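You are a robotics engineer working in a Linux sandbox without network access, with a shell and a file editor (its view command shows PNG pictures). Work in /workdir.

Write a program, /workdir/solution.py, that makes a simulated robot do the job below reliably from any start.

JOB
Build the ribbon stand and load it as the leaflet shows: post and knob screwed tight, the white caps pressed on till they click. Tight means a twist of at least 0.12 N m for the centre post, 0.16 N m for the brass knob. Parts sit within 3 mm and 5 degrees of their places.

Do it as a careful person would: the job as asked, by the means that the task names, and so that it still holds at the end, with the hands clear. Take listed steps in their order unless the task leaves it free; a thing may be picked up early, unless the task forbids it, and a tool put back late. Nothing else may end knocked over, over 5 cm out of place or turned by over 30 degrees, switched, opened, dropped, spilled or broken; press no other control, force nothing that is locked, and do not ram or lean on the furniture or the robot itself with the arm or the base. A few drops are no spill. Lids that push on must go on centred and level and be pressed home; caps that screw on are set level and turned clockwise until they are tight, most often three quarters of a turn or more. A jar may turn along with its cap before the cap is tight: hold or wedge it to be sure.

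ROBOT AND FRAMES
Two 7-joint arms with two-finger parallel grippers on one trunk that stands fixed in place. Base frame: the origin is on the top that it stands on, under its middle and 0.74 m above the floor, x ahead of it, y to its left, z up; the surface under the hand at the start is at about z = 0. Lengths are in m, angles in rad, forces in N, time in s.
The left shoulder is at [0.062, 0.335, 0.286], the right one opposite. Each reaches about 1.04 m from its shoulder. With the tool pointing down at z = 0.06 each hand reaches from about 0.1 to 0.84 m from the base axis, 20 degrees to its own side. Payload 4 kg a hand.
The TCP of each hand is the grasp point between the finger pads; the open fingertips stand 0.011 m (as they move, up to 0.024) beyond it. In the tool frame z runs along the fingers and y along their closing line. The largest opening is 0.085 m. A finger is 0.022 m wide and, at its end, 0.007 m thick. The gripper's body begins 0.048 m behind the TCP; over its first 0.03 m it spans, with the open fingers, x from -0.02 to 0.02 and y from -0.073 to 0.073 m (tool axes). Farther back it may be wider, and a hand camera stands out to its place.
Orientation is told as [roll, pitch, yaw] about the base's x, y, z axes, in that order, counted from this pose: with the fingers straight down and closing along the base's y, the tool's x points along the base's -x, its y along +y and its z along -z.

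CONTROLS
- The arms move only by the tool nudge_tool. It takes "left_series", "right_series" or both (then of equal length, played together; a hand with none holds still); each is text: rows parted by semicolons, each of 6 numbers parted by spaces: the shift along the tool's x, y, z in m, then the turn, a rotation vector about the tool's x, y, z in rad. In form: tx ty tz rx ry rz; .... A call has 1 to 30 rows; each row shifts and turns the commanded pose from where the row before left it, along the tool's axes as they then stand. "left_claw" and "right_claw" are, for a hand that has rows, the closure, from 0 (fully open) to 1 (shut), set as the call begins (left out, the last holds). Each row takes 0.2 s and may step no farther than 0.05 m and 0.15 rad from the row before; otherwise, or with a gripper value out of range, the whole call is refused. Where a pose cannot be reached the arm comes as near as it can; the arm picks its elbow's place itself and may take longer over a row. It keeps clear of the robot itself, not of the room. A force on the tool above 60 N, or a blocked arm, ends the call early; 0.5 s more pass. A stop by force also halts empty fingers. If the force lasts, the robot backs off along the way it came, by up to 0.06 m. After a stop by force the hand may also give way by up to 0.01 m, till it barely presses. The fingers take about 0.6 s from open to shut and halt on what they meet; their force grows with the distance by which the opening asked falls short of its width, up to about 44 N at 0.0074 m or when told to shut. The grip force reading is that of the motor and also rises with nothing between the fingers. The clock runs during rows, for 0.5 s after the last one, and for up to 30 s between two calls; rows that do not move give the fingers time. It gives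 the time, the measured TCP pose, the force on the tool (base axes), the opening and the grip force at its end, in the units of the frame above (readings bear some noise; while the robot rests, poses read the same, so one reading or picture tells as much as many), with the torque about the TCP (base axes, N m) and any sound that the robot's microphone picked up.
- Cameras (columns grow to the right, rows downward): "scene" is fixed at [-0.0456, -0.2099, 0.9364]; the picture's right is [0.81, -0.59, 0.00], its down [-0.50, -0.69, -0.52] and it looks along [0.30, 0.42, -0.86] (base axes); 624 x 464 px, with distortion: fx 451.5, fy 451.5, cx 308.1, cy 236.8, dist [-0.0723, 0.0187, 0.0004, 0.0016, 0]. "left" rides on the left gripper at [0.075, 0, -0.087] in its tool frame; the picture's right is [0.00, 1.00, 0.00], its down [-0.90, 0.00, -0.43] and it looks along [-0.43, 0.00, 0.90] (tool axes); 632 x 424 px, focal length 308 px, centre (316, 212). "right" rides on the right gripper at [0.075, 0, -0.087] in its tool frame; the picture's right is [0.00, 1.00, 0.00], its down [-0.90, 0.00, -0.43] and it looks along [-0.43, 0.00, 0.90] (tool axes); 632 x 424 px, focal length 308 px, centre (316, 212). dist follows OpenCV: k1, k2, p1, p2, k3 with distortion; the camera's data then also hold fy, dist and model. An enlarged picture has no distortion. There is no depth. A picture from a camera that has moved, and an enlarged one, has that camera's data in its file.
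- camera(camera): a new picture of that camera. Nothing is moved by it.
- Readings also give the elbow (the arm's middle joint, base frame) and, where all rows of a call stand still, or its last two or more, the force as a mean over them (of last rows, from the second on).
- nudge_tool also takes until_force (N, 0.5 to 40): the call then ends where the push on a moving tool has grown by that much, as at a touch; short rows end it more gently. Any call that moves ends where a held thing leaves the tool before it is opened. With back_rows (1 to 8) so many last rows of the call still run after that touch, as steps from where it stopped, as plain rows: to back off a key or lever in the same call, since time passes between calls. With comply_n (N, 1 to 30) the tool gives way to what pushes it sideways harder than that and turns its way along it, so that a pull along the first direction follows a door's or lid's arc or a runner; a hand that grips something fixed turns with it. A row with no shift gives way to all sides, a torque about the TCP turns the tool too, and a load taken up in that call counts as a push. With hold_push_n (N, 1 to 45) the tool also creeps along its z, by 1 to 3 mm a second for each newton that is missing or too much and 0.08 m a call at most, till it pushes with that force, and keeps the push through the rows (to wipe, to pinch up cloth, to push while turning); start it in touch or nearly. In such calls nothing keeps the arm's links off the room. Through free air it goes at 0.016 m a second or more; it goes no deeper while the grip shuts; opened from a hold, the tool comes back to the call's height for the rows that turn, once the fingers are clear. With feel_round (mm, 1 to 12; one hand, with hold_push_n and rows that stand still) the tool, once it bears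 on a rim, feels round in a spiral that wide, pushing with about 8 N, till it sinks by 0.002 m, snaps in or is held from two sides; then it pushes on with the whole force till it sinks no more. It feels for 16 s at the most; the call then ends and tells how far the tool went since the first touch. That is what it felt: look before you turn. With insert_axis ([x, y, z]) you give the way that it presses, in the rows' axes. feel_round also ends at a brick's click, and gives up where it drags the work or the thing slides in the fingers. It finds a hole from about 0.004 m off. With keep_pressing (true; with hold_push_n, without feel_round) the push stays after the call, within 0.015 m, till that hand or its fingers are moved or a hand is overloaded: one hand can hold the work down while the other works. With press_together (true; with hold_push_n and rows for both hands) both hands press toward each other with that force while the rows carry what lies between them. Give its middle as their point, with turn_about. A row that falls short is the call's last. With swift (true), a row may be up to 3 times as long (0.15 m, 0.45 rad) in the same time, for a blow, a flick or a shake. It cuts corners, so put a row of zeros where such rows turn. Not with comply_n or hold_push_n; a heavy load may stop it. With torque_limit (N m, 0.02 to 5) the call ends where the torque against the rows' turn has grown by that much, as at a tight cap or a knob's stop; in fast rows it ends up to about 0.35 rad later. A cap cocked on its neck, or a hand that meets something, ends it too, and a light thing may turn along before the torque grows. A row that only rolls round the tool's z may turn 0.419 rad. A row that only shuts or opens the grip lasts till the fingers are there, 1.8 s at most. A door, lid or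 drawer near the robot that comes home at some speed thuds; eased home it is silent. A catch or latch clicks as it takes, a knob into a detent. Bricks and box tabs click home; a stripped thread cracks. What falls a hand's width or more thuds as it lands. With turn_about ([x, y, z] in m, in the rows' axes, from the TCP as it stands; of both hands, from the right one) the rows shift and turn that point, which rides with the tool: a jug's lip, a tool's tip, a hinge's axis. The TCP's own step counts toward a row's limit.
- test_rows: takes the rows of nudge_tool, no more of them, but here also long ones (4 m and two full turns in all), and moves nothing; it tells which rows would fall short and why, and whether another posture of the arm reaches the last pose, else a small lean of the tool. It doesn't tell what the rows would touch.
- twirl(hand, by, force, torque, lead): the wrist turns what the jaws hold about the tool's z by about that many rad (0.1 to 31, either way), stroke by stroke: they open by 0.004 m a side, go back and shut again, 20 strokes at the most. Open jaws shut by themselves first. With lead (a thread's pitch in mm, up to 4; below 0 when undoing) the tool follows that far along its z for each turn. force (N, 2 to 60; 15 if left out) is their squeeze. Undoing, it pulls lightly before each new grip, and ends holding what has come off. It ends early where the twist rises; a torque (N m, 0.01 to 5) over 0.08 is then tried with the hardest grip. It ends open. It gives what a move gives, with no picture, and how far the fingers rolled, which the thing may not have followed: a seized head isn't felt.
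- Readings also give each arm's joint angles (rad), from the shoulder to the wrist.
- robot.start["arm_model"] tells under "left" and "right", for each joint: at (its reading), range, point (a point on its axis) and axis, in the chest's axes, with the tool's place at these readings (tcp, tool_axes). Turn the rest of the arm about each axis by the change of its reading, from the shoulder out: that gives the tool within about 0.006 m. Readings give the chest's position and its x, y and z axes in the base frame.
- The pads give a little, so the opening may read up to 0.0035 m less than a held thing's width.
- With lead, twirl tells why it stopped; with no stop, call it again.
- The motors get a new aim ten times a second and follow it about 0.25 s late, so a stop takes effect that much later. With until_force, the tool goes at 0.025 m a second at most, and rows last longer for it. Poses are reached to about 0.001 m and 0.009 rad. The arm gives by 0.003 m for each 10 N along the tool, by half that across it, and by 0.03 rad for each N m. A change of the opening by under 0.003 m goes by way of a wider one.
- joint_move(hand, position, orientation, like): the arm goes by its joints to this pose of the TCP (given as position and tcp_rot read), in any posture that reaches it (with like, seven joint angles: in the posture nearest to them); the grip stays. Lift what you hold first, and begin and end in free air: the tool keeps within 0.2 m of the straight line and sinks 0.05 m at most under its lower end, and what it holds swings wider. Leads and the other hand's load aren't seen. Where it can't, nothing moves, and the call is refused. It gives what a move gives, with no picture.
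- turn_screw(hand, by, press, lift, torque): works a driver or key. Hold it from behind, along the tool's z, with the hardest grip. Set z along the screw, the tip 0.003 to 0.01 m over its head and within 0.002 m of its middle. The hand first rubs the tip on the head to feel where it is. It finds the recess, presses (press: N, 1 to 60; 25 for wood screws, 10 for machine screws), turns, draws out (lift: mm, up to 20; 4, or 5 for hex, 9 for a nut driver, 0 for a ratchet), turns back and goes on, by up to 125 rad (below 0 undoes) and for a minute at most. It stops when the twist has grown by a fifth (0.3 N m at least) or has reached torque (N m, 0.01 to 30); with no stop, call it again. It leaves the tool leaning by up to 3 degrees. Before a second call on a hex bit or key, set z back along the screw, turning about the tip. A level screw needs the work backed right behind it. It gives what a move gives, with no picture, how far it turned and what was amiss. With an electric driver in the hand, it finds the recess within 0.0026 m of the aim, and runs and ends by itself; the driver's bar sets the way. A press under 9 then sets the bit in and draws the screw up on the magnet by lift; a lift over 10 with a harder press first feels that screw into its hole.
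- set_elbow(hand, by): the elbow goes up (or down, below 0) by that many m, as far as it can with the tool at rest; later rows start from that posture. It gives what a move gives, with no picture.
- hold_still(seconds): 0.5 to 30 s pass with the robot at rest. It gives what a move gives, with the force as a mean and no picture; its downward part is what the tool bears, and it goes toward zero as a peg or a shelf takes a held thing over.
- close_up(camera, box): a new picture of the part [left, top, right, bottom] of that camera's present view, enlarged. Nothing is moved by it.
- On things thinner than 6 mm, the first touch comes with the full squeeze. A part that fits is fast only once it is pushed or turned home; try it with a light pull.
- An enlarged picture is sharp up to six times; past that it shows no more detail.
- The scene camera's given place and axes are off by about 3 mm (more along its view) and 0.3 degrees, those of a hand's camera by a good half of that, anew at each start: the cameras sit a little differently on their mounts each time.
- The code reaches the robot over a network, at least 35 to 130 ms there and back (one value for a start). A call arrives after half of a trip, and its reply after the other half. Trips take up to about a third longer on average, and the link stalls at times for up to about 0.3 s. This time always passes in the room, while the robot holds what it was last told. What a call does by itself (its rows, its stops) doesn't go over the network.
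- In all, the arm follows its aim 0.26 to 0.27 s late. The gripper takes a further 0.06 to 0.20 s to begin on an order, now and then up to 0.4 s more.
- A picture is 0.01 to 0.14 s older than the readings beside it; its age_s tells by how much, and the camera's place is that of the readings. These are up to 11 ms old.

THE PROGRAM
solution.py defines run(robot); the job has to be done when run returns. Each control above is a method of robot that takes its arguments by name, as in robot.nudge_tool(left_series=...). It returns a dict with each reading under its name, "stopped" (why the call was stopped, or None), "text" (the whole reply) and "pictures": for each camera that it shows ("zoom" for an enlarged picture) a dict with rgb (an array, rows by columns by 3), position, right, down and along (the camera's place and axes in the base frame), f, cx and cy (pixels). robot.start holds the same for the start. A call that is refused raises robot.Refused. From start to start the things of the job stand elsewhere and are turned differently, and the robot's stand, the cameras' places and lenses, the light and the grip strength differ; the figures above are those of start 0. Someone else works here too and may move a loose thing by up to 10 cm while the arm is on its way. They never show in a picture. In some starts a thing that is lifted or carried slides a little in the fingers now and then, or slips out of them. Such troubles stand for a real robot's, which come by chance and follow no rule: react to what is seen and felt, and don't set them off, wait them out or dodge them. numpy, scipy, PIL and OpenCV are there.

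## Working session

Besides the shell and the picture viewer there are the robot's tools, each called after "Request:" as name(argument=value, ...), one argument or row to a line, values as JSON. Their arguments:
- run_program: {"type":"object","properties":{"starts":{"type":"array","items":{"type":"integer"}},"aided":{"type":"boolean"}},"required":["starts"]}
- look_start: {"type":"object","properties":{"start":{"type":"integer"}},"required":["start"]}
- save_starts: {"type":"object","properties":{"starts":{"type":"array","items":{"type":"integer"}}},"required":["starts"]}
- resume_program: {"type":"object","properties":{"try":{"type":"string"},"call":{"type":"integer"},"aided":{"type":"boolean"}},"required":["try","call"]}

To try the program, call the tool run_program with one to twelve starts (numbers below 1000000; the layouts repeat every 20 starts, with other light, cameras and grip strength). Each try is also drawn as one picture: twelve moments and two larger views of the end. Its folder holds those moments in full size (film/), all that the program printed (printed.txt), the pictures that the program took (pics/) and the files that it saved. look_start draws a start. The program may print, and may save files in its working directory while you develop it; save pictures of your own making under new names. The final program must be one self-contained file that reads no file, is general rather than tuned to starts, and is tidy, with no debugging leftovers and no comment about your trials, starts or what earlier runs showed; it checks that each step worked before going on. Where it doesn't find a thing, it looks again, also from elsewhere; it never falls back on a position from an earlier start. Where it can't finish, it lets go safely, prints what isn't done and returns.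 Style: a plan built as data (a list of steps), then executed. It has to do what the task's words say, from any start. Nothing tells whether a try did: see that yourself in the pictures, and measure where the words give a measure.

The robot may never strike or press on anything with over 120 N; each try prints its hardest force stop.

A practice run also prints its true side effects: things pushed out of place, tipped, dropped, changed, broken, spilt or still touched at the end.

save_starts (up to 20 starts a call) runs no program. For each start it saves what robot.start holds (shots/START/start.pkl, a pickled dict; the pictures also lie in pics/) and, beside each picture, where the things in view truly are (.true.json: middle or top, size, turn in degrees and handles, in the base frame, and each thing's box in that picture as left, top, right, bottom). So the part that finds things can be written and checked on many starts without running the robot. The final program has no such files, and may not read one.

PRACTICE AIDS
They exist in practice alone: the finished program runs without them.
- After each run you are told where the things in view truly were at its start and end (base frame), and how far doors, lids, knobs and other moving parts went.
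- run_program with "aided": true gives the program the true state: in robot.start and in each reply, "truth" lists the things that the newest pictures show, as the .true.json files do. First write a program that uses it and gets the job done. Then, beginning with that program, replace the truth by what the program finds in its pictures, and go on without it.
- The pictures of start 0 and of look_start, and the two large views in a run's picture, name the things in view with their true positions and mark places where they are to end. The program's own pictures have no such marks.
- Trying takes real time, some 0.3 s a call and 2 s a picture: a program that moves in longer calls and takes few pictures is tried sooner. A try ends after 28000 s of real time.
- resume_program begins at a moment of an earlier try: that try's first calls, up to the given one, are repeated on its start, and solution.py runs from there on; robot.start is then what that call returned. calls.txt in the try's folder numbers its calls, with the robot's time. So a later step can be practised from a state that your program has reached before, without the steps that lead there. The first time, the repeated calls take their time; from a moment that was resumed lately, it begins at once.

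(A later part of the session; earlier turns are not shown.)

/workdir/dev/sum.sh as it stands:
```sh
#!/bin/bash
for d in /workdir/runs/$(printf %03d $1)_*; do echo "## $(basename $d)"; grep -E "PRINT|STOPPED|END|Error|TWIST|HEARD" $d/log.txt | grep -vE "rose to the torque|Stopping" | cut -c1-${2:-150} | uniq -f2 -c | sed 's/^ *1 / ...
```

Request:
run_program(
  starts=[519,539,509,512,516,515,503,508],
)

```text
start 519: the program ran to its end; ended at 1768 s after 943 calls; force stops 0; side effects: none; picture: runs/035_start519/film.png
truly, at the start (base frame, m): stand peg middle [0.42, 0.57, 0.076], turned -90.0 degrees; stand peg middle [0.42, 0.52, 0.076], turned -90.0 degrees; stand peg middle [0.42, 0.47, 0.076], turned -90.0 degrees; ribbon spool middle [0.175, 0.072, 0.017], turned -164.0 degrees; ribbon spool middle [0.416, -0.076, 0.02], turned -90.0 degrees; ribbon spool middle [0.242, -0.1, 0.02], turned -38.0 degrees; tape roll middle [0.343, 0.082, 0.02], turned 26.0 degrees; tape roll middle [0.171, 0.322, 0.016], turned 1.0 degrees; tape roll middle [0.474, -0.18, 0.013], turned 140.0 degrees; twine bobbin middle [0.457, 0.046, 0.02], turned 58.0 degrees; twine bobbin middle [0.33, -0.093, 0.02], turned 139.0 degrees; twine bobbin middle [0.507, -0.09, 0.013], turned 98.0 degrees; top plate middle [0.289, 0.532, 0.027], turned -80.0 degrees; centre post middle [0.42, 0.415, 0.066], turned -90.0 degrees; peg cap middle [0.515, 0.345, 0.01], turned 42.0 degrees; peg cap middle [0.498, 0.276, 0.01], turned 178.0 degrees
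truly, at the end (base frame, m): stand peg middle [0.287, 0.299, 0.076], turned -57.0 degrees; stand peg middle [0.287, 0.202, 0.076], turned -145.0 degrees; ribbon spool middle [0.372, 0.251, 0.046], turned -162.0 degrees; ribbon spool middle [0.372, 0.251, 0.072], turned -136.0 degrees; ribbon spool middle [0.371, 0.251, 0.098], turned -8.0 degrees; tape roll middle [0.288, 0.297, 0.046], turned -170.0 degrees; tape roll middle [0.288, 0.298, 0.072], turned 87.0 degrees; tape roll middle [0.287, 0.298, 0.098], turned 140.0 degrees; twine bobbin middle [0.287, 0.202, 0.046], turned 59.0 degrees; twine bobbin middle [0.287, 0.202, 0.072], turned -162.0 degrees; twine bobbin middle [0.288, 0.202, 0.098], turned 97.0 degrees; top plate middle [0.329, 0.25, 0.121], turned -90.0 degrees; centre post middle [0.315, 0.25, 0.086], turned -90.0 degrees; peg cap middle [0.287, 0.299, 0.138], turned -43.0 degrees; peg cap middle [0.371, 0.25, 0.138], turned -177.0 degrees; peg cap middle [0.287, 0.202, 0.138], turned 66.0 degrees
The ribbon stand is built and loaded.

start 539: the program ran to its end; ended at 1777 s after 935 calls; force stops 0; side effects: none; picture: runs/035_start539/film.png
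truly, at the start (base frame, m): stand peg middle [0.42, 0.57, 0.076], turned -90.0 degrees; stand peg middle [0.42, 0.52, 0.076], turned -90.0 degrees; stand peg middle [0.42, 0.47, 0.076], turned -90.0 degrees; ribbon spool middle [0.416, -0.076, 0.02], turned -90.0 degrees; ribbon spool middle [0.242, -0.1, 0.02], turned -38.0 degrees; tape roll middle [0.343, 0.082, 0.02], turned 26.0 degrees; tape roll middle [0.171, 0.322, 0.016], turned 1.0 degrees; tape roll middle [0.474, -0.18, 0.013], turned 140.0 degrees; twine bobbin middle [0.457, 0.046, 0.02], turned 58.0 degrees; twine bobbin middle [0.33, -0.093, 0.02], turned 139.0 degrees; twine bobbin middle [0.507, -0.09, 0.013], turned 98.0 degrees; top plate middle [0.289, 0.532, 0.027], turned -80.0 degrees; centre post middle [0.42, 0.415, 0.066], turned -90.0 degrees; peg cap middle [0.137, 0.536, 0.01], turned -28.0 degrees; peg cap middle [0.515, 0.345, 0.01], turned 42.0 degrees; peg cap middle [0.498, 0.276, 0.01], turned 178.0 degrees
truly, at the end (base frame, m): stand peg middle [0.371, 0.25, 0.076], turned -148.0 degrees; stand peg middle [0.287, 0.299, 0.076], turned -57.0 degrees; stand peg middle [0.287, 0.202, 0.076], turned -148.0 degrees; ribbon spool middle [0.371, 0.251, 0.046], turned -164.0 degrees; ribbon spool middle [0.371, 0.252, 0.072], turned -90.0 degrees; ribbon spool middle [0.371, 0.252, 0.098], turned -38.0 degrees; tape roll middle [0.287, 0.299, 0.046], turned 146.0 degrees; tape roll middle [0.287, 0.3, 0.072], turned 44.0 degrees; tape roll middle [0.287, 0.299, 0.098], turned 140.0 degrees; twine bobbin middle [0.287, 0.202, 0.046], turned 59.0 degrees; twine bobbin middle [0.288, 0.202, 0.072], turned 168.0 degrees; twine bobbin middle [0.288, 0.201, 0.098], turned 98.0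 degrees; top plate middle [0.329, 0.251, 0.121], turned -90.0 degrees; centre post middle [0.315, 0.25, 0.086], turned -90.0 degrees; peg cap middle [0.371, 0.25, 0.138], turned -27.0 degrees; peg cap middle [0.287, 0.299, 0.138], turned 138.0 degrees
The ribbon stand is built and loaded.

start 509: the program ran to its end; ended at 1756 s after 940 calls; force stops 0; side effects: none; picture: runs/035_start509/film.png
truly, at the start (base frame, m): stand peg middle [0.42, 0.47, 0.076], turned -90.0 degrees; stand peg middle [0.42, 0.42, 0.076], turned -90.0 degrees; stand peg middle [0.42, 0.37, 0.076], turned -90.0 degrees; ribbon spool middle [0.33, -0.092, 0.02], turned -90.0 degrees; ribbon spool middle [0.443, -0.177, 0.02], turned -139.0 degrees; ribbon spool middle [0.452, 0.171, 0.02], turned -90.0 degrees; tape roll middle [0.216, -0.018, 0.02], turned -99.0 degrees; tape roll middle [0.33, -0.008, 0.02], turned -90.0 degrees; tape roll middle [0.458, -0.273, 0.013], turned -150.0 degrees; twine bobbin middle [0.095, -0.173, 0.013], turned 123.0 degrees; twine bobbin middle [0.35, -0.173, 0.02], turned 13.0 degrees; twine bobbin middle [0.438, -0.038, 0.02], turned -46.0 degrees; top plate middle [0.289, 0.432, 0.027], turned -80.0 degrees; centre post middle [0.42, 0.315, 0.066], turned -90.0 degrees; peg cap middle [0.177, 0.066, 0.01], turned 87.0 degrees; peg cap middle [0.529, 0.39, 0.01], turned -54.0 degrees
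truly, at the end (base frame, m): stand peg middle [0.371, 0.15, 0.076], turned -62.0 degrees; ribbon spool middle [0.371, 0.151, 0.046], turned -104.0 degrees; ribbon spool middle [0.371, 0.151, 0.072], turned -169.0 degrees; ribbon spool middle [0.371, 0.15, 0.098], turned -91.0 degrees; tape roll middle [0.287, 0.199, 0.046], turned -9.0 degrees; tape roll middle [0.286, 0.199, 0.072], turned -28.0 degrees; tape roll middle [0.287, 0.199, 0.098], turned -165.0 degrees; twine bobbin middle [0.286, 0.103, 0.046], turned 78.0 degrees; twine bobbin middle [0.287, 0.102, 0.072], turned 29.0 degrees; twine bobbin middle [0.286, 0.102, 0.098], turned -46.0 degrees; top plate middle [0.328, 0.15, 0.121], turned -90.0 degrees; centre post middle [0.315, 0.15, 0.086], turned -120.0 degrees; peg cap middle [0.371, 0.15, 0.138], turned 158.0 degrees; peg cap middle [0.286, 0.102, 0.138], turned -69.0 degrees; peg cap middle [0.287, 0.199, 0.138], turned 168.0 degrees; brass knob middle [0.315, 0.15, 0.137], turned -13.0 degrees
The ribbon stand is built and loaded.

start 512: the program ran to its end; ended at 1753 s after 882 calls; force stops 0; side effects: none; picture: runs/035_start512/film.png
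truly, at the start (base frame, m): stand peg middle [0.42, 0.57, 0.076], turned -90.0 degrees; stand peg middle [0.42, 0.52, 0.076], turned -90.0 degrees; stand peg middle [0.42, 0.47, 0.076], turned -90.0 degrees; ribbon spool middle [0.172, 0.084, 0.017], turned -88.0 degrees; ribbon spool middle [0.184, -0.112, 0.018], turned 26.0 degrees; tape roll middle [0.41, 0.097, 0.02], turned 163.0 degrees; tape roll middle [0.297, 0.045, 0.02], turned -50.0 degrees; tape roll middle [0.209, -0.011, 0.02], turned 48.0 degrees; twine bobbin middle [0.369, -0.197, 0.013], turned -91.0 degrees; twine bobbin middle [0.552, -0.082, 0.013], turned 44.0 degrees; twine bobbin middle [0.498, -0.19, 0.013], turned 113.0 degrees; top plate middle [0.289, 0.532, 0.027], turned -80.0 degrees; centre post middle [0.42, 0.415, 0.066], turned -90.0 degrees; peg cap middle [0.541, 0.548, 0.01], turned 114.0 degrees; peg cap middle [0.137, 0.422, 0.01], turned -52.0 degrees; brass knob middle [0.139, 0.585, 0.012], turned 7.0 degrees
truly, at the end (base frame, m): stand peg middle [0.371, 0.25, 0.076], turned -147.0 degrees; stand peg middle [0.287, 0.299, 0.076], turned -57.0 degrees; ribbon spool middle [0.372, 0.251, 0.046], turned -57.0 degrees; ribbon spool middle [0.372, 0.251, 0.072], turned 25.0 degrees; ribbon spool middle [0.371, 0.252, 0.098], turned -119.0 degrees; tape roll middle [0.287, 0.299, 0.046], turned 57.0 degrees; tape roll middle [0.287, 0.3, 0.072], turned -140.0 degrees; tape roll middle [0.287, 0.299, 0.098], turned 62.0 degrees; twine bobbin middle [0.286, 0.202, 0.046], turned 45.0 degrees; twine bobbin middle [0.287, 0.202, 0.072], turned 45.0 degrees; twine bobbin middle [0.288, 0.201, 0.098], turned 85.0 degrees; top plate middle [0.33, 0.25, 0.121], turned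 -90.0 degrees; centre post middle [0.315, 0.25, 0.086], turned -90.0 degrees; peg cap middle [0.287, 0.299, 0.138], turned 84.0 degrees; peg cap middle [0.371, 0.25, 0.138], turned -51.0 degrees; peg cap middle [0.287, 0.202, 0.138], turned 18.0 degrees
The ribbon stand is built and loaded.

start 516: the program ran to its end; ended at 1560 s after 812 calls; force stops 0; side effects: none; picture: runs/035_start516/film.png
truly, at the start (base frame, m): stand peg middle [0.42, 0.57, 0.076], turned -90.0 degrees; stand peg middle [0.42, 0.52, 0.076], turned -90.0 degrees; stand peg middle [0.42, 0.47, 0.076], turned -90.0 degrees; ribbon spool middle [0.332, -0.147, 0.017], turned -9.0 degrees; ribbon spool middle [0.452, 0.078, 0.02], turned 170.0 degrees; ribbon spool middle [0.357, -0.056, 0.02], turned -45.0 degrees; tape roll middle [0.543, -0.105, 0.013], turned 48.0 degrees; tape roll middle [0.538, -0.022, 0.013], turned -119.0 degrees; tape roll middle [0.319, 0.101, 0.02], turned 25.0 degrees; twine bobbin middle [0.085, 0.091, 0.013], turned 34.0 degrees; twine bobbin middle [0.167, 0.079, 0.013], turned -142.0 degrees; twine bobbin middle [0.174, 0.171, 0.013], turned 51.0 degrees; top plate middle [0.289, 0.532, 0.027], turned -80.0 degrees; centre post middle [0.42, 0.415, 0.066], turned -90.0 degrees; peg cap middle [0.448, 0.64, 0.013], turned -149.0 degrees; peg cap middle [0.182, 0.312, 0.01], turned 118.0 degrees
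truly, at the end (base frame, m): stand peg middle [0.287, 0.299, 0.076], turned -90.0 degrees; stand peg middle [0.287, 0.202, 0.076], turned -101.0 degrees; ribbon spool middle [0.371, 0.251, 0.046], turned -54.0 degrees; ribbon spool middle [0.372, 0.251, 0.072], turned 170.0 degrees; ribbon spool middle [0.371, 0.251, 0.098], turned -110.0 degrees; tape roll middle [0.287, 0.299, 0.046], turned 32.0 degrees; tape roll middle [0.287, 0.299, 0.072], turned -180.0 degrees; tape roll middle [0.287, 0.299, 0.098], turned 54.0 degrees; twine bobbin middle [0.287, 0.202, 0.046], turned -26.0 degrees; twine bobbin middle [0.288, 0.202, 0.072], turned 142.0 degrees; twine bobbin middle [0.289, 0.202, 0.098], turned 80.0 degrees; top plate middle [0.33, 0.25, 0.121], turned -90.0 degrees; centre post middle [0.315, 0.251, 0.086], turned -120.0 degrees; peg cap middle [0.287, 0.299, 0.138], turned 95.0 degrees; peg cap middle [0.371, 0.25, 0.138], turned 119.0 degrees; peg cap middle [0.287, 0.202, 0.138], turned -25.0 degrees
The ribbon stand is built and loaded.

start 515: the program ran to its end; ended at 1832 s after 968 calls; force stops 0; side effects: none; picture: runs/035_start515/film.png
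truly, at the start (base frame, m): stand peg middle [0.42, 0.37, 0.076], turned -90.0 degrees; stand peg middle [0.42, 0.32, 0.076], turned -90.0 degrees; stand peg middle [0.42, 0.27, 0.076], turned -90.0 degrees; ribbon spool middle [0.413, -0.13, 0.02], turned -81.0 degrees; ribbon spool middle [0.414, -0.312, 0.02], turned -168.0 degrees; ribbon spool middle [0.487, -0.234, 0.017], turned -108.0 degrees; tape roll middle [0.185, -0.288, 0.018], turned 133.0 degrees; tape roll middle [0.313, -0.152, 0.02], turned -60.0 degrees; tape roll middle [0.277, -0.386, 0.013], turned 142.0 degrees; twine bobbin middle [0.176, 0.081, 0.017], turned -154.0 degrees; twine bobbin middle [0.232, -0.095, 0.02], turned 72.0 degrees; top plate middle [0.289, 0.332, 0.027], turned -80.0 degrees; centre post middle [0.42, 0.215, 0.066], turned -90.0 degrees; peg cap middle [0.391, 0.482, 0.01], turned 141.0 degrees; peg cap middle [0.198, 0.217, 0.017], turned 81.0 degrees; peg cap middle [0.109, 0.161, 0.01], turned -145.0 degrees
truly, at the end (base frame, m): stand peg middle [0.371, 0.05, 0.076], turned -91.0 degrees; stand peg middle [0.287, 0.099, 0.076], turned -179.0 degrees; ribbon spool middle [0.372, 0.05, 0.046], turned -96.0 degrees; ribbon spool middle [0.371, 0.051, 0.072], turned 162.0 degrees; ribbon spool middle [0.37, 0.051, 0.098], turned -108.0 degrees; tape roll middle [0.286, 0.099, 0.046], turned 179.0 degrees; tape roll middle [0.287, 0.098, 0.072], turned -151.0 degrees; tape roll middle [0.287, 0.098, 0.098], turned 156.0 degrees; twine bobbin middle [0.287, 0.001, 0.046], turned 36.0 degrees; twine bobbin middle [0.288, 0.001, 0.072], turned -124.0 degrees; twine bobbin middle [0.288, 0.001, 0.098], turned 87.0 degrees; top plate middle [0.329, 0.05, 0.121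], turned -91.0 degrees; centre post middle [0.315, 0.05, 0.086], turned -120.0 degrees; peg cap middle [0.287, 0.099, 0.138], turned -174.0 degrees; peg cap middle [0.287, 0.002, 0.138], turned 111.0 degrees; peg cap middle [0.371, 0.05, 0.138], turned -145.0 degrees
The ribbon stand is built and loaded.

start 503: the program ran to its end; ended at 1688 s after 886 calls; force stops 0; side effects: none; picture: runs/035_start503/film.png
truly, at the start (base frame, m): stand peg middle [0.42, 0.27, 0.076], turned -90.0 degrees; stand peg middle [0.42, 0.22, 0.076], turned -90.0 degrees; stand peg middle [0.42, 0.17, 0.076], turned -90.0 degrees; ribbon spool middle [0.254, -0.495, 0.013], turned -21.0 degrees; ribbon spool middle [0.405, -0.423, 0.02], turned -23.0 degrees; ribbon spool middle [0.431, -0.22, 0.02], turned -31.0 degrees; tape roll middle [0.137, -0.145, 0.013], turned 127.0 degrees; tape roll middle [0.178, -0.034, 0.017], turned -174.0 degrees; tape roll middle [0.316, -0.303, 0.02], turned -35.0 degrees; twine bobbin middle [0.437, -0.326, 0.02], turned -174.0 degrees; twine bobbin middle [0.345, -0.197, 0.02], turned -65.0 degrees; twine bobbin middle [0.588, -0.299, 0.013], turned 100.0 degrees; top plate middle [0.289, 0.232, 0.027], turned -80.0 degrees; centre post middle [0.42, 0.115, 0.066], turned -90.0 degrees; peg cap middle [0.318, 0.081, 0.017], turned 2.0 degrees; peg cap middle [0.53, 0.248, 0.01], turned -103.0 degrees
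truly, at the end (base frame, m): stand peg middle [0.371, -0.05, 0.076], turned -31.0 degrees; stand peg middle [0.287, -0.001, 0.076], turned -90.0 degrees; ribbon spool middle [0.371, -0.05, 0.046], turned -51.0 degrees; ribbon spool middle [0.371, -0.05, 0.072], turned -38.0 degrees; ribbon spool middle [0.371, -0.049, 0.098], turned -76.0 degrees; tape roll middle [0.286, -0.001, 0.046], turned 143.0 degrees; tape roll middle [0.287, -0.001, 0.072], turned -28.0 degrees; tape roll middle [0.287, -0.001, 0.098], turned 8.0 degrees; twine bobbin middle [0.286, -0.099, 0.046], turned -144.0 degrees; twine bobbin middle [0.287, -0.098, 0.072], turned -65.0 degrees; twine bobbin middle [0.287, -0.098, 0.098], turned -170.0 degrees; top plate middle [0.329, -0.05, 0.121], turned -91.0 degrees; centre post middle [0.315, -0.05, 0.086], turned -91.0 degrees; peg cap middle [0.286, -0.098, 0.138], turned 92.0 degrees; peg cap middle [0.371, -0.05, 0.138], turned -58.0 degrees; peg cap middle [0.287, -0.001, 0.138], turned -114.0 degrees
The ribbon stand is built and loaded.

start 508: the program ran to its end; ended at 1673 s after 868 calls; force stops 0; side effects: none; picture: runs/035_start508/film.png
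truly, at the start (base frame, m): stand peg middle [0.42, 0.47, 0.076], turned -90.0 degrees; stand peg middle [0.42, 0.42, 0.076], turned -90.0 degrees; stand peg middle [0.42, 0.37, 0.076], turned -90.0 degrees; ribbon spool middle [0.504, -0.222, 0.013], turned 106.0 degrees; ribbon spool middle [0.174, 0.004, 0.017], turned -61.0 degrees; ribbon spool middle [0.37, -0.269, 0.013], turned 99.0 degrees; tape roll middle [0.144, -0.22, 0.013], turned 147.0 degrees; tape roll middle [0.168, 0.218, 0.013], turned 91.0 degrees; tape roll middle [0.263, 0.006, 0.02], turned -44.0 degrees; twine bobbin middle [0.445, 0.1, 0.02], turned 12.0 degrees; twine bobbin middle [0.205, -0.079, 0.02], turned -117.0 degrees; twine bobbin middle [0.286, -0.109, 0.02], turned -20.0 degrees; top plate middle [0.289, 0.432, 0.027], turned -80.0 degrees; centre post middle [0.42, 0.315, 0.066], turned -90.0 degrees; peg cap middle [0.559, 0.502, 0.01], turned 64.0 degrees; peg cap middle [0.212, 0.33, 0.017], turned 30.0 degrees
truly, at the end (base frame, m): stand peg middle [0.287, 0.199, 0.076], turned -177.0 degrees; ribbon spool middle [0.371, 0.15, 0.046], turned -31.0 degrees; ribbon spool middle [0.371, 0.15, 0.072], turned -91.0 degrees; ribbon spool middle [0.371, 0.15, 0.098], turned 24.0 degrees; tape roll middle [0.286, 0.199, 0.046], turned -124.0 degrees; tape roll middle [0.287, 0.199, 0.072], turned 76.0 degrees; tape roll middle [0.287, 0.199, 0.098], turned 1.0 degrees; twine bobbin middle [0.286, 0.102, 0.046], turned -3.0 degrees; twine bobbin middle [0.287, 0.102, 0.072], turned -102.0 degrees; twine bobbin middle [0.287, 0.102, 0.098], turned 85.0 degrees; top plate middle [0.33, 0.15, 0.121], turned -91.0 degrees; centre post middle [0.315, 0.15, 0.086], turned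 -135.0 degrees; peg cap middle [0.287, 0.199, 0.138], turned 49.0 degrees; peg cap middle [0.287, 0.102, 0.138], turned 60.0 degrees; peg cap middle [0.371, 0.15, 0.138], turned 124.0 degrees; brass knob middle [0.315, 0.15, 0.137], turned 134.0 degrees
The ribbon stand is built and loaded.
```

```bash
cd /workdir && dev/sum.sh 035 170 | grep -vE "TWIST|HEARD snap|torque grew|END cpu" | head -120
```

```text
## 029_start25grep: /workdir/runs/029_start25/log.txt: No such file or directory
```

View /workdir/runs/035_start519/film.png

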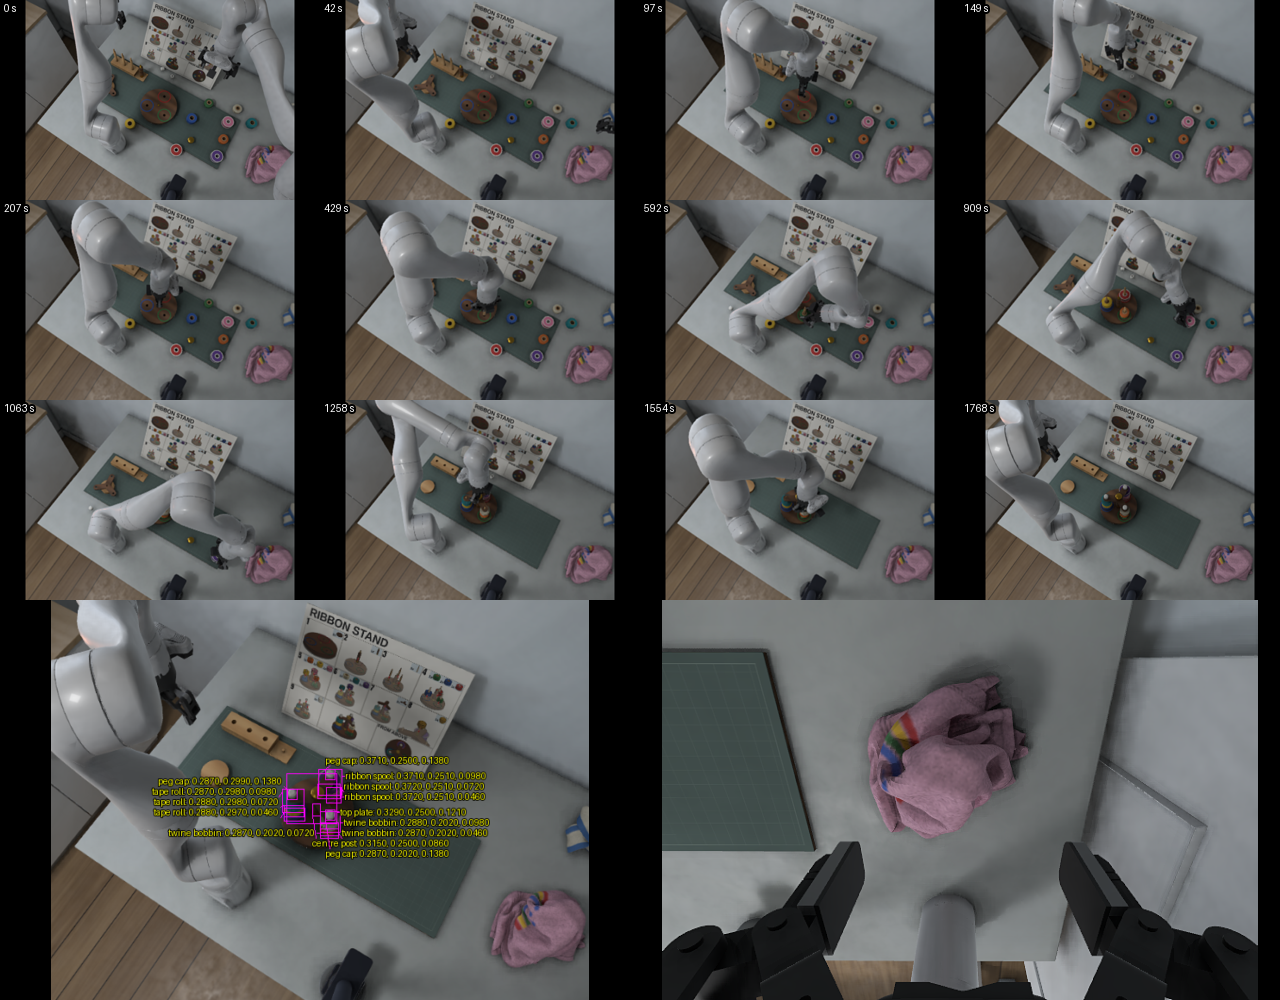

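```bash
cd /workdir && dev/sum.sh 35 170 | grep -vE "TWIST|HEARD snap|torque grew|END cpu" | head -120; for d in runs/035_*; do echo $d $(grep -c "HEARD snap" $d/log.txt) $(grep "END cpu" $d/log.txt); done
```

```text
## 035_start503
   437  851.5  the yellow tape does not sit right.
   883 1680.9 PRINT The ribbon stand is built and loaded.
## 035_start508
   617 1115.7 STOPPED joint_move stopped (left hand): the held thing left the tool; the commanded pose is now the measured one
   617 1115.7  the brown plate slipped out of the fingers.
   866 1667.9 PRINT The ribbon stand is built and loaded.
## 035_start509
   938 1751.2 PRINT The ribbon stand is built and loaded.
## 035_start512
   880 1748.7 PRINT The ribbon stand is built and loaded.
## 035_start515
   300  677.0  the blue tape is no longer where it was seen.
   831 1622.8  it is not clear how the white cap sits in the fingers.
   965 1825.3 PRINT The ribbon stand is built and loaded.
## 035_start516
   810 1554.5 PRINT The ribbon stand is built and loaded.
## 035_start519
   429  809.1 STOPPED joint_move stopped (left hand): the held thing left the tool; the commanded pose is now the measured one
   429  809.1  the yellow tape slipped out of the fingers.
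   941 1761.6 PRINT The ribbon stand is built and loaded.
## 035_start539
   364  743.9  the orange bobbin is no longer where it was seen.
   933 1771.2 PRINT The ribbon stand is built and loaded.
runs/035_start503 3 886 1687.9 END cpu 97 real 2376 mem 243
runs/035_start508 3 868 1673.3 END cpu 96 real 2336 mem 264
runs/035_start509 3 940 1756.0 END cpu 113 real 2491 mem 254
runs/035_start512 3 882 1752.9 END cpu 93 real 2370 mem 262
runs/035_start515 3 968 1831.7 END cpu 119 real 2643 mem 255
runs/035_start516 3 812 1559.5 END cpu 89 real 2163 mem 243
runs/035_start519 3 943 1768.1 END cpu 98 real 2542 mem 254
runs/035_start539 3 935 1777.0 END cpu 111 real 2431 mem 249
```

```bash
cd /workdir && cat src/30_vision.py src/40_room.py
```

```text
# ---------------------------------------------------------------- pictures

@dataclass
class Lens:
    """What has been learnt about one camera: its colour cast and how it sits on its mount."""
    grey: np.ndarray
    error: Pose = ORIGIN

    def balance(self, pictures):
        """Takes the table, the commonest light and pale thing in view, as neutral grey."""
        colours = np.concatenate([p.rgb[p.clear > 0][::17] for p in pictures]).astype(np.float32)
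        for paleness in (0.75, 0.92):
            balanced = colours / self.grey
            pale = colours[balanced.min(1) > paleness * balanced.max(1)]
            self.grey = np.median(pale[pale.sum(1) > 0.8 * np.median(pale.sum(1))], axis=0)


def sample(image, pixels):
    """The image's values at a table of pixel positions; 0 outside it."""
    return cv2.remap(image, np.clip(pixels, -9, 9999).astype(np.float32), None, cv2.INTER_LINEAR)


def edge_field(balanced):
    """The edges of an image as vectors of doubled angle and of length up to 1."""
    smooth = cv2.GaussianBlur(np.log(balanced + 0.3, dtype=np.float32), (0, 0), 1.)
    gx, gy = (cv2.Sobel(smooth, -1, *order, scale=1 / 8) for order in ((1, 0), (0, 1)))
    field = np.dstack([(gx * gx - gy * gy).sum(2), (2 * gx * gy).sum(2)])
    return field / (cv2.dilate(np.linalg.norm(field, axis=2), np.ones((5, 5)))[..., None] + 0.012 ** 2)


def edge_across(field, nx, ny):
    """How clearly, up to 1, an edge runs across the direction (nx, ny)."""
    return np.clip(field[..., 0] * (nx * nx - ny * ny) + field[..., 1] * 2 * nx * ny, -1, 1)


class Picture:
    def __init__(self, data, lens, fingers):
        self.rgb, self.lens, self.f = np.asarray(data['rgb'], np.uint8), lens, data['f']
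        self.centre = np.array([data['cx'], data['cy']]) - 0.5
        axes = np.array([data['right'], data['down'], data['along']]).T
        self.given = Pose(np.array(data['position'], float), Rotation.from_matrix(axes).as_matrix())
        self.clear = np.ones(self.rgb.shape[:2], np.uint8)
        for corners in fingers:
            self.hide(corners)

    def hide(self, corners):
        cv2.fillConvexPoly(self.clear, cv2.convexHull(self.pixels(corners).astype(np.int32)), 0)

    @property
    def camera(self):
        return self.given.carrying(self.lens.error)

    def pixels(self, points):
        seen = self.camera.local(points)
        return self.centre + self.f * seen[..., :2] / np.maximum(seen[..., 2:], 0.002)

    def scale(self, point):
        """Pixels per metre at that point."""
        return self.f / max(self.camera.local(point)[2], 0.02)

    def shows(self, point):
        return bool(sample(self.clear, self.pixels(point)[None, None]).item())

    @cached_property
    def edge_levels(self):
        """The edge field, from fine to coarse."""
        levels = [edge_field(self.rgb / self.lens.grey) * self.clear[..., None]]
        while len(levels) < 6:
            levels.append(cv2.pyrDown(levels[-1]) * (1.4 if len(levels) == 1 else 1.8))
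        return levels

    def edge_strength(self, pixels, normals, level=0):
        return edge_across(sample(self.edge_levels[level], pixels / 2 ** level), *normals.T)


class Outline:
    """The edges that a shape at some pose would leave in a picture."""

    def __init__(self, shape, pose, picture):
        points, spans = shape.edges(pose.local(picture.camera.p))
        pixels = picture.pixels(pose.world(points))
        along = picture.pixels(pose.world(points + spans / 2)) - pixels
        keep = sample(picture.clear, pixels[None])[0] > 0
        self.picture, self.pose, self.scale = picture, pose, picture.scale(pose.p)
        self.points, self.pixels = points, pixels
        self.normals = unit(along[:, ::-1] * [1, -1])
        self.lengths = keep * 2 * np.linalg.norm(along, axis=1) / self.scale

    def support(self, shifts, blur):
        """For each shift of the shape, by how many metres found edges outweigh missing ones."""
        level = int(np.clip(np.round(np.log2(blur * self.scale * 1.5)), 0, 5))
        pixels = self.picture.pixels(self.pose.world(self.points) + shifts[:, None])
        return (self.picture.edge_strength(pixels, self.normals, level) - 0.25) @ self.lengths

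    def nearest_edges(self, reach):
        """For each point, where along its normal the best edge within reach lies, and how clear it is."""
        reach = max(reach * self.scale, 2.)
        steps = np.arange(-np.ceil(reach) - 2, np.ceil(reach) + 2.1, 0.5)[:, None]
        strength = self.picture.edge_strength(self.pixels + steps[..., None] * self.normals, self.normals).clip(0)
        best = (strength * np.exp(-(steps / reach) ** 2)).argmax(0)
        offset = steps[best, 0]
        for _ in range(2):
            peak = strength * (np.abs(steps - offset) < 1.8) + 1e-9
            offset = (peak * steps).sum(0) / peak.sum(0)
        clearness = strength[best, np.arange(len(best))] * (self.lengths > 0)
        return (self.pixels * self.normals).sum(1) + offset, clearness

    def misfit(self, pose, found, clearness):
        """How far, in metres, the edges of the shape at this pose lie from those found."""
        across = (self.picture.pixels(pose.world(self.points)) * self.normals).sum(1)
        return (across - found) * clearness / self.scale


class Fit(NamedTuple):
    pose: Pose
    support: float      # grows with the length of edge that was found
    share: float        # the share of the expected edges that was found


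def judged(shape, pose, pictures):
    outlines = [Outline(shape, pose, picture) for picture in pictures]
    support = sum(outline.support(np.zeros((1, 3)), 0.0003)[0] for outline in outlines)
    return Fit(pose, support, 0.25 + support / (sum(outline.lengths.sum() for outline in outlines) + 0.005))


def refined(shape, start, pictures, slack, reach=0.002, axes=np.eye(3)):
    """Draws a shape onto the nearest edges; slack is the shift and turn it may need, along these axes."""
    def moved(x):
        return Pose(start.p + axes @ (x * slack)[:3], turn(axes @ (x * slack)[3:]) @ start.R)

    x = np.zeros(6)
    for reach in np.geomspace(reach, 0.0005, 6):
        outlines = [Outline(shape, moved(x), picture) for picture in pictures]
        edges = [outline.nearest_edges(reach) for outline in outlines]
        misfit, *probes = (np.concatenate([o.misfit(pose, *e) for o, e in zip(outlines, edges)])
                           for pose in map(moved, [x, *(x + 0.01 * np.eye(6))]))
        slope, step = (np.array(probes) - misfit) / 0.01, np.zeros(6)
        for _ in range(4):
            weighted = slope / ((misfit + step @ slope) ** 2 + (reach / 2) ** 2)
            step = -np.linalg.solve(weighted @ slope.T + 4 * np.eye(6), weighted @ misfit + 4 * x)
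        x = x + step
    return judged(shape, moved(x), pictures)


def grid(step, x=0., y=0., z=0.):
    """Shifts out to these distances along each axis."""
    return np.array(list(product(*(step * np.arange(-round(e / step), round(e / step) + 1) for e in (x, y, z)))))


def best_fit(shape, guesses, pictures, shifts, blur, slack, axes=np.eye(3), keep=4):
    """Tries every guessed pose at every shift and refines the most promising few."""
    rough = []
    for guess in guesses:
        support = sum(Outline(shape, guess, picture).support(shifts, blur) for picture in pictures)
        rough.append((support.max(), guess.shifted(shifts[support.argmax()])))
    rough.sort(key=lambda entry: -entry[0])
    fits = [refined(shape, pose, pictures, slack, 2 * blur, axes) for _, pose in rough[:keep]]
    return max(fits, key=lambda fit: fit.support)


def likeness(balanced, colour):
    """From 0 to 1, how well each pixel of a balanced image matches a named colour."""
    hue, saturation = COLOURS[colour]
    h, s, v = cv2.split(cv2.cvtColor(balanced.astype(np.float32), cv2.COLOR_RGB2HSV))
    off = np.radians(h - hue)
    miss = (((s * np.cos(off) - saturation) / (0.05 + 0.22 * saturation)) ** 2
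            + (s * np.sin(off) / (0.05 + 0.08 * saturation)) ** 2)
    return (v > 0.25) / (1 + miss ** 3)


class TopView:
    """A picture redrawn as a map of the level plane at some height."""
    STEP = 0.0015

    def __init__(self, picture, z=0.02):
        eye = picture.camera.p
        span = 1.1 * (eye[2] - z)
        steps = np.arange(-span, span, self.STEP)
        self.eye = eye
        self.places = np.dstack([*np.meshgrid(eye[0] + steps, eye[1] + steps), np.full((len(steps),) * 2, z)])
        pixels = picture.pixels(self.places)
        self.valid = (sample(picture.clear, pixels) > 0) & (apart(self.places, eye) < span)
        self.colours = (sample(picture.rgb, pixels) / picture.lens.grey).astype(np.float32)

    def mean(self, image, radius):
        return cv2.blur(image.astype(np.float32), (2 * round(radius / self.STEP) + 1,) * 2)

    def enclosed(self, radius):
        """From 0 to 1, how fully edges surround each place at about this distance."""
        field = edge_field(self.colours) * (self.mean(self.valid, 0.005) > 0.99)[..., None]
        near, far = 0.8 * radius / self.STEP, round(1.45 * radius / self.STEP)
        total = 0
        for out in toward(np.arange(12) * np.pi / 6)[:, :2]:
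            spoke = cv2.line(np.zeros((2 * far + 1,) * 2, np.uint8),
                             *(np.round(far + r * out).astype(int).tolist() for r in (near, far)), 1)
            total += np.log(cv2.dilate(edge_across(field, *out.tolist()), spoke).clip(0.1))
        return np.exp(total / 12)

    def blobs(self, colour, radius):
        """(strength, place) of the patches of this colour and about this size."""
        mask = likeness(self.colours, colour) * self.valid
        if colour == 'white':       # the table has the same colour, so only edges tell
            strength = 0.5 * self.mean(mask, 0.5 * radius) * self.enclosed(radius)
        else:
            strength = self.mean(mask, 0.8 * radius) - self.mean(mask, 2 * radius)
        strength = cv2.GaussianBlur(strength, (0, 0), 0.2 * radius / self.STEP)
        peaks = (strength > 0.12) & (strength == cv2.dilate(strength, np.ones((15, 15))))
        return list(zip(strength[peaks], self.places[peaks]))


# ---------------------------------------------------------------- what is in the way

class Block(NamedTuple):
    """An obstacle: a rounded rectangle that rises from the table up to top, leaning back by slope."""
    x: float
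    y: float
    top: float
    radius: float
    heading: float = 0.
    half_x: float = 0.
    half_y: float = 0.
    slope: float = 0.


def distances(points, blocks):
    """From each point (rows) to each block (columns); below 0 inside it."""
    x, y, top, radius, heading, half_x, half_y, slope = np.asarray(blocks, np.float32).T
    px, py, pz = np.atleast_2d(points).astype(np.float32).T[..., None]
    cos, sin = np.cos(heading), np.sin(heading)
    u = np.abs((px - x) * cos + (py - y) * sin - slope * pz) - half_x
    v = np.abs((py - y) * cos - (px - x) * sin) - half_y

    def outside(a, b):
        return np.sqrt(np.maximum(a, 0) ** 2 + np.maximum(b, 0) ** 2) + np.minimum(np.maximum(a, b), 0)

    return outside(outside(u, v) - radius, pz - top)


def gaps(pose, balls, blocks):
    """How far a hand at this pose stays from each block."""
    result = distances(pose.world([0, 0, -0.12]), blocks)[0] - 0.27
    near = result < 0.04
    result[near] = (distances(pose.world(balls[:, :3]), blocks[near]) - balls[:, 3:]).min(0)
    return result


def crowding(pose, balls, blocks):
    """A cost for being near things; infinite where the hand would touch one."""
    gap = gaps(pose, balls, blocks)
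    return np.inf if gap.min() < 0.001 else (np.clip(1 - gap / 0.02, 0, 1) ** 3).sum()


def in_sight(eye, point, blocks):
    return distances(point + np.linspace(0.04, 1, 40)[:, None] * (eye - point), blocks).min() > 0


def floor_under(point, blocks):
    """The height of the highest block that is below this point."""
    over = distances(at_height(point, -0.01), blocks)[0] < 0
    return blocks[over & (blocks[:, 2] < point[2]), 2].max(initial=0.)


def half_height(shape, axis):
    """How far a part with this axis reaches below its middle."""
    return (shape.radii * np.hypot(*axis[:2]) - shape.levels * axis[2]).max()


@dataclass(eq=False)
class Part:
    name: str
    kind: Kind
    colour: str
    pose: Pose = None       # of its middle, with z from foot to top; None while it is not found
    last_seen: np.ndarray = None
    mounted: bool = False
    spoilt: tuple = ()      # poses of the hand in grasps that failed
    setbacks: int = 0

    @property
    def shape(self):
        return self.kind.shape

    @property
    def is_long(self):
        return self.shape in (POST, PEG)

    @property
    def is_roll(self):
        return self.shape in (SPOOL, TAPE, BOBBIN)

    def ends(self, pose):
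        return pose.world(np.outer([-0.5, 0.5], UP * self.shape.height))

    def block(self):
        axis = self.pose.R[:, 2]
        return Block(*self.pose.p[:2], self.pose.p[2] + half_height(self.shape, -axis), self.shape.radius,
                     heading_of(axis), max(0., np.hypot(*axis[:2]) * (self.shape.height - self.shape.radius) / 2))

    def blocks(self):
        if self.shape is not PLATE:
            return [self.block()]
        arms = [self.pose.R @ SEATS[ring] / 2 for ring in RING_HEADINGS]
        return [Block(*(self.pose.p + arm)[:2], self.block().top, 0.015, heading_of(arm), 0.028) for arm in arms]

    def balls(self, held):
        """Its bulk, for keeping it clear of things while it is carried."""
        levels = np.linspace(-0.5, 0.5, 2 + int(self.shape.height / 0.03)) * self.shape.height
        points = held.world(np.concatenate([circle(self.shape.radius, UP * z)[::2] for z in levels]))
        return np.c_[points, np.zeros(len(points))]
```

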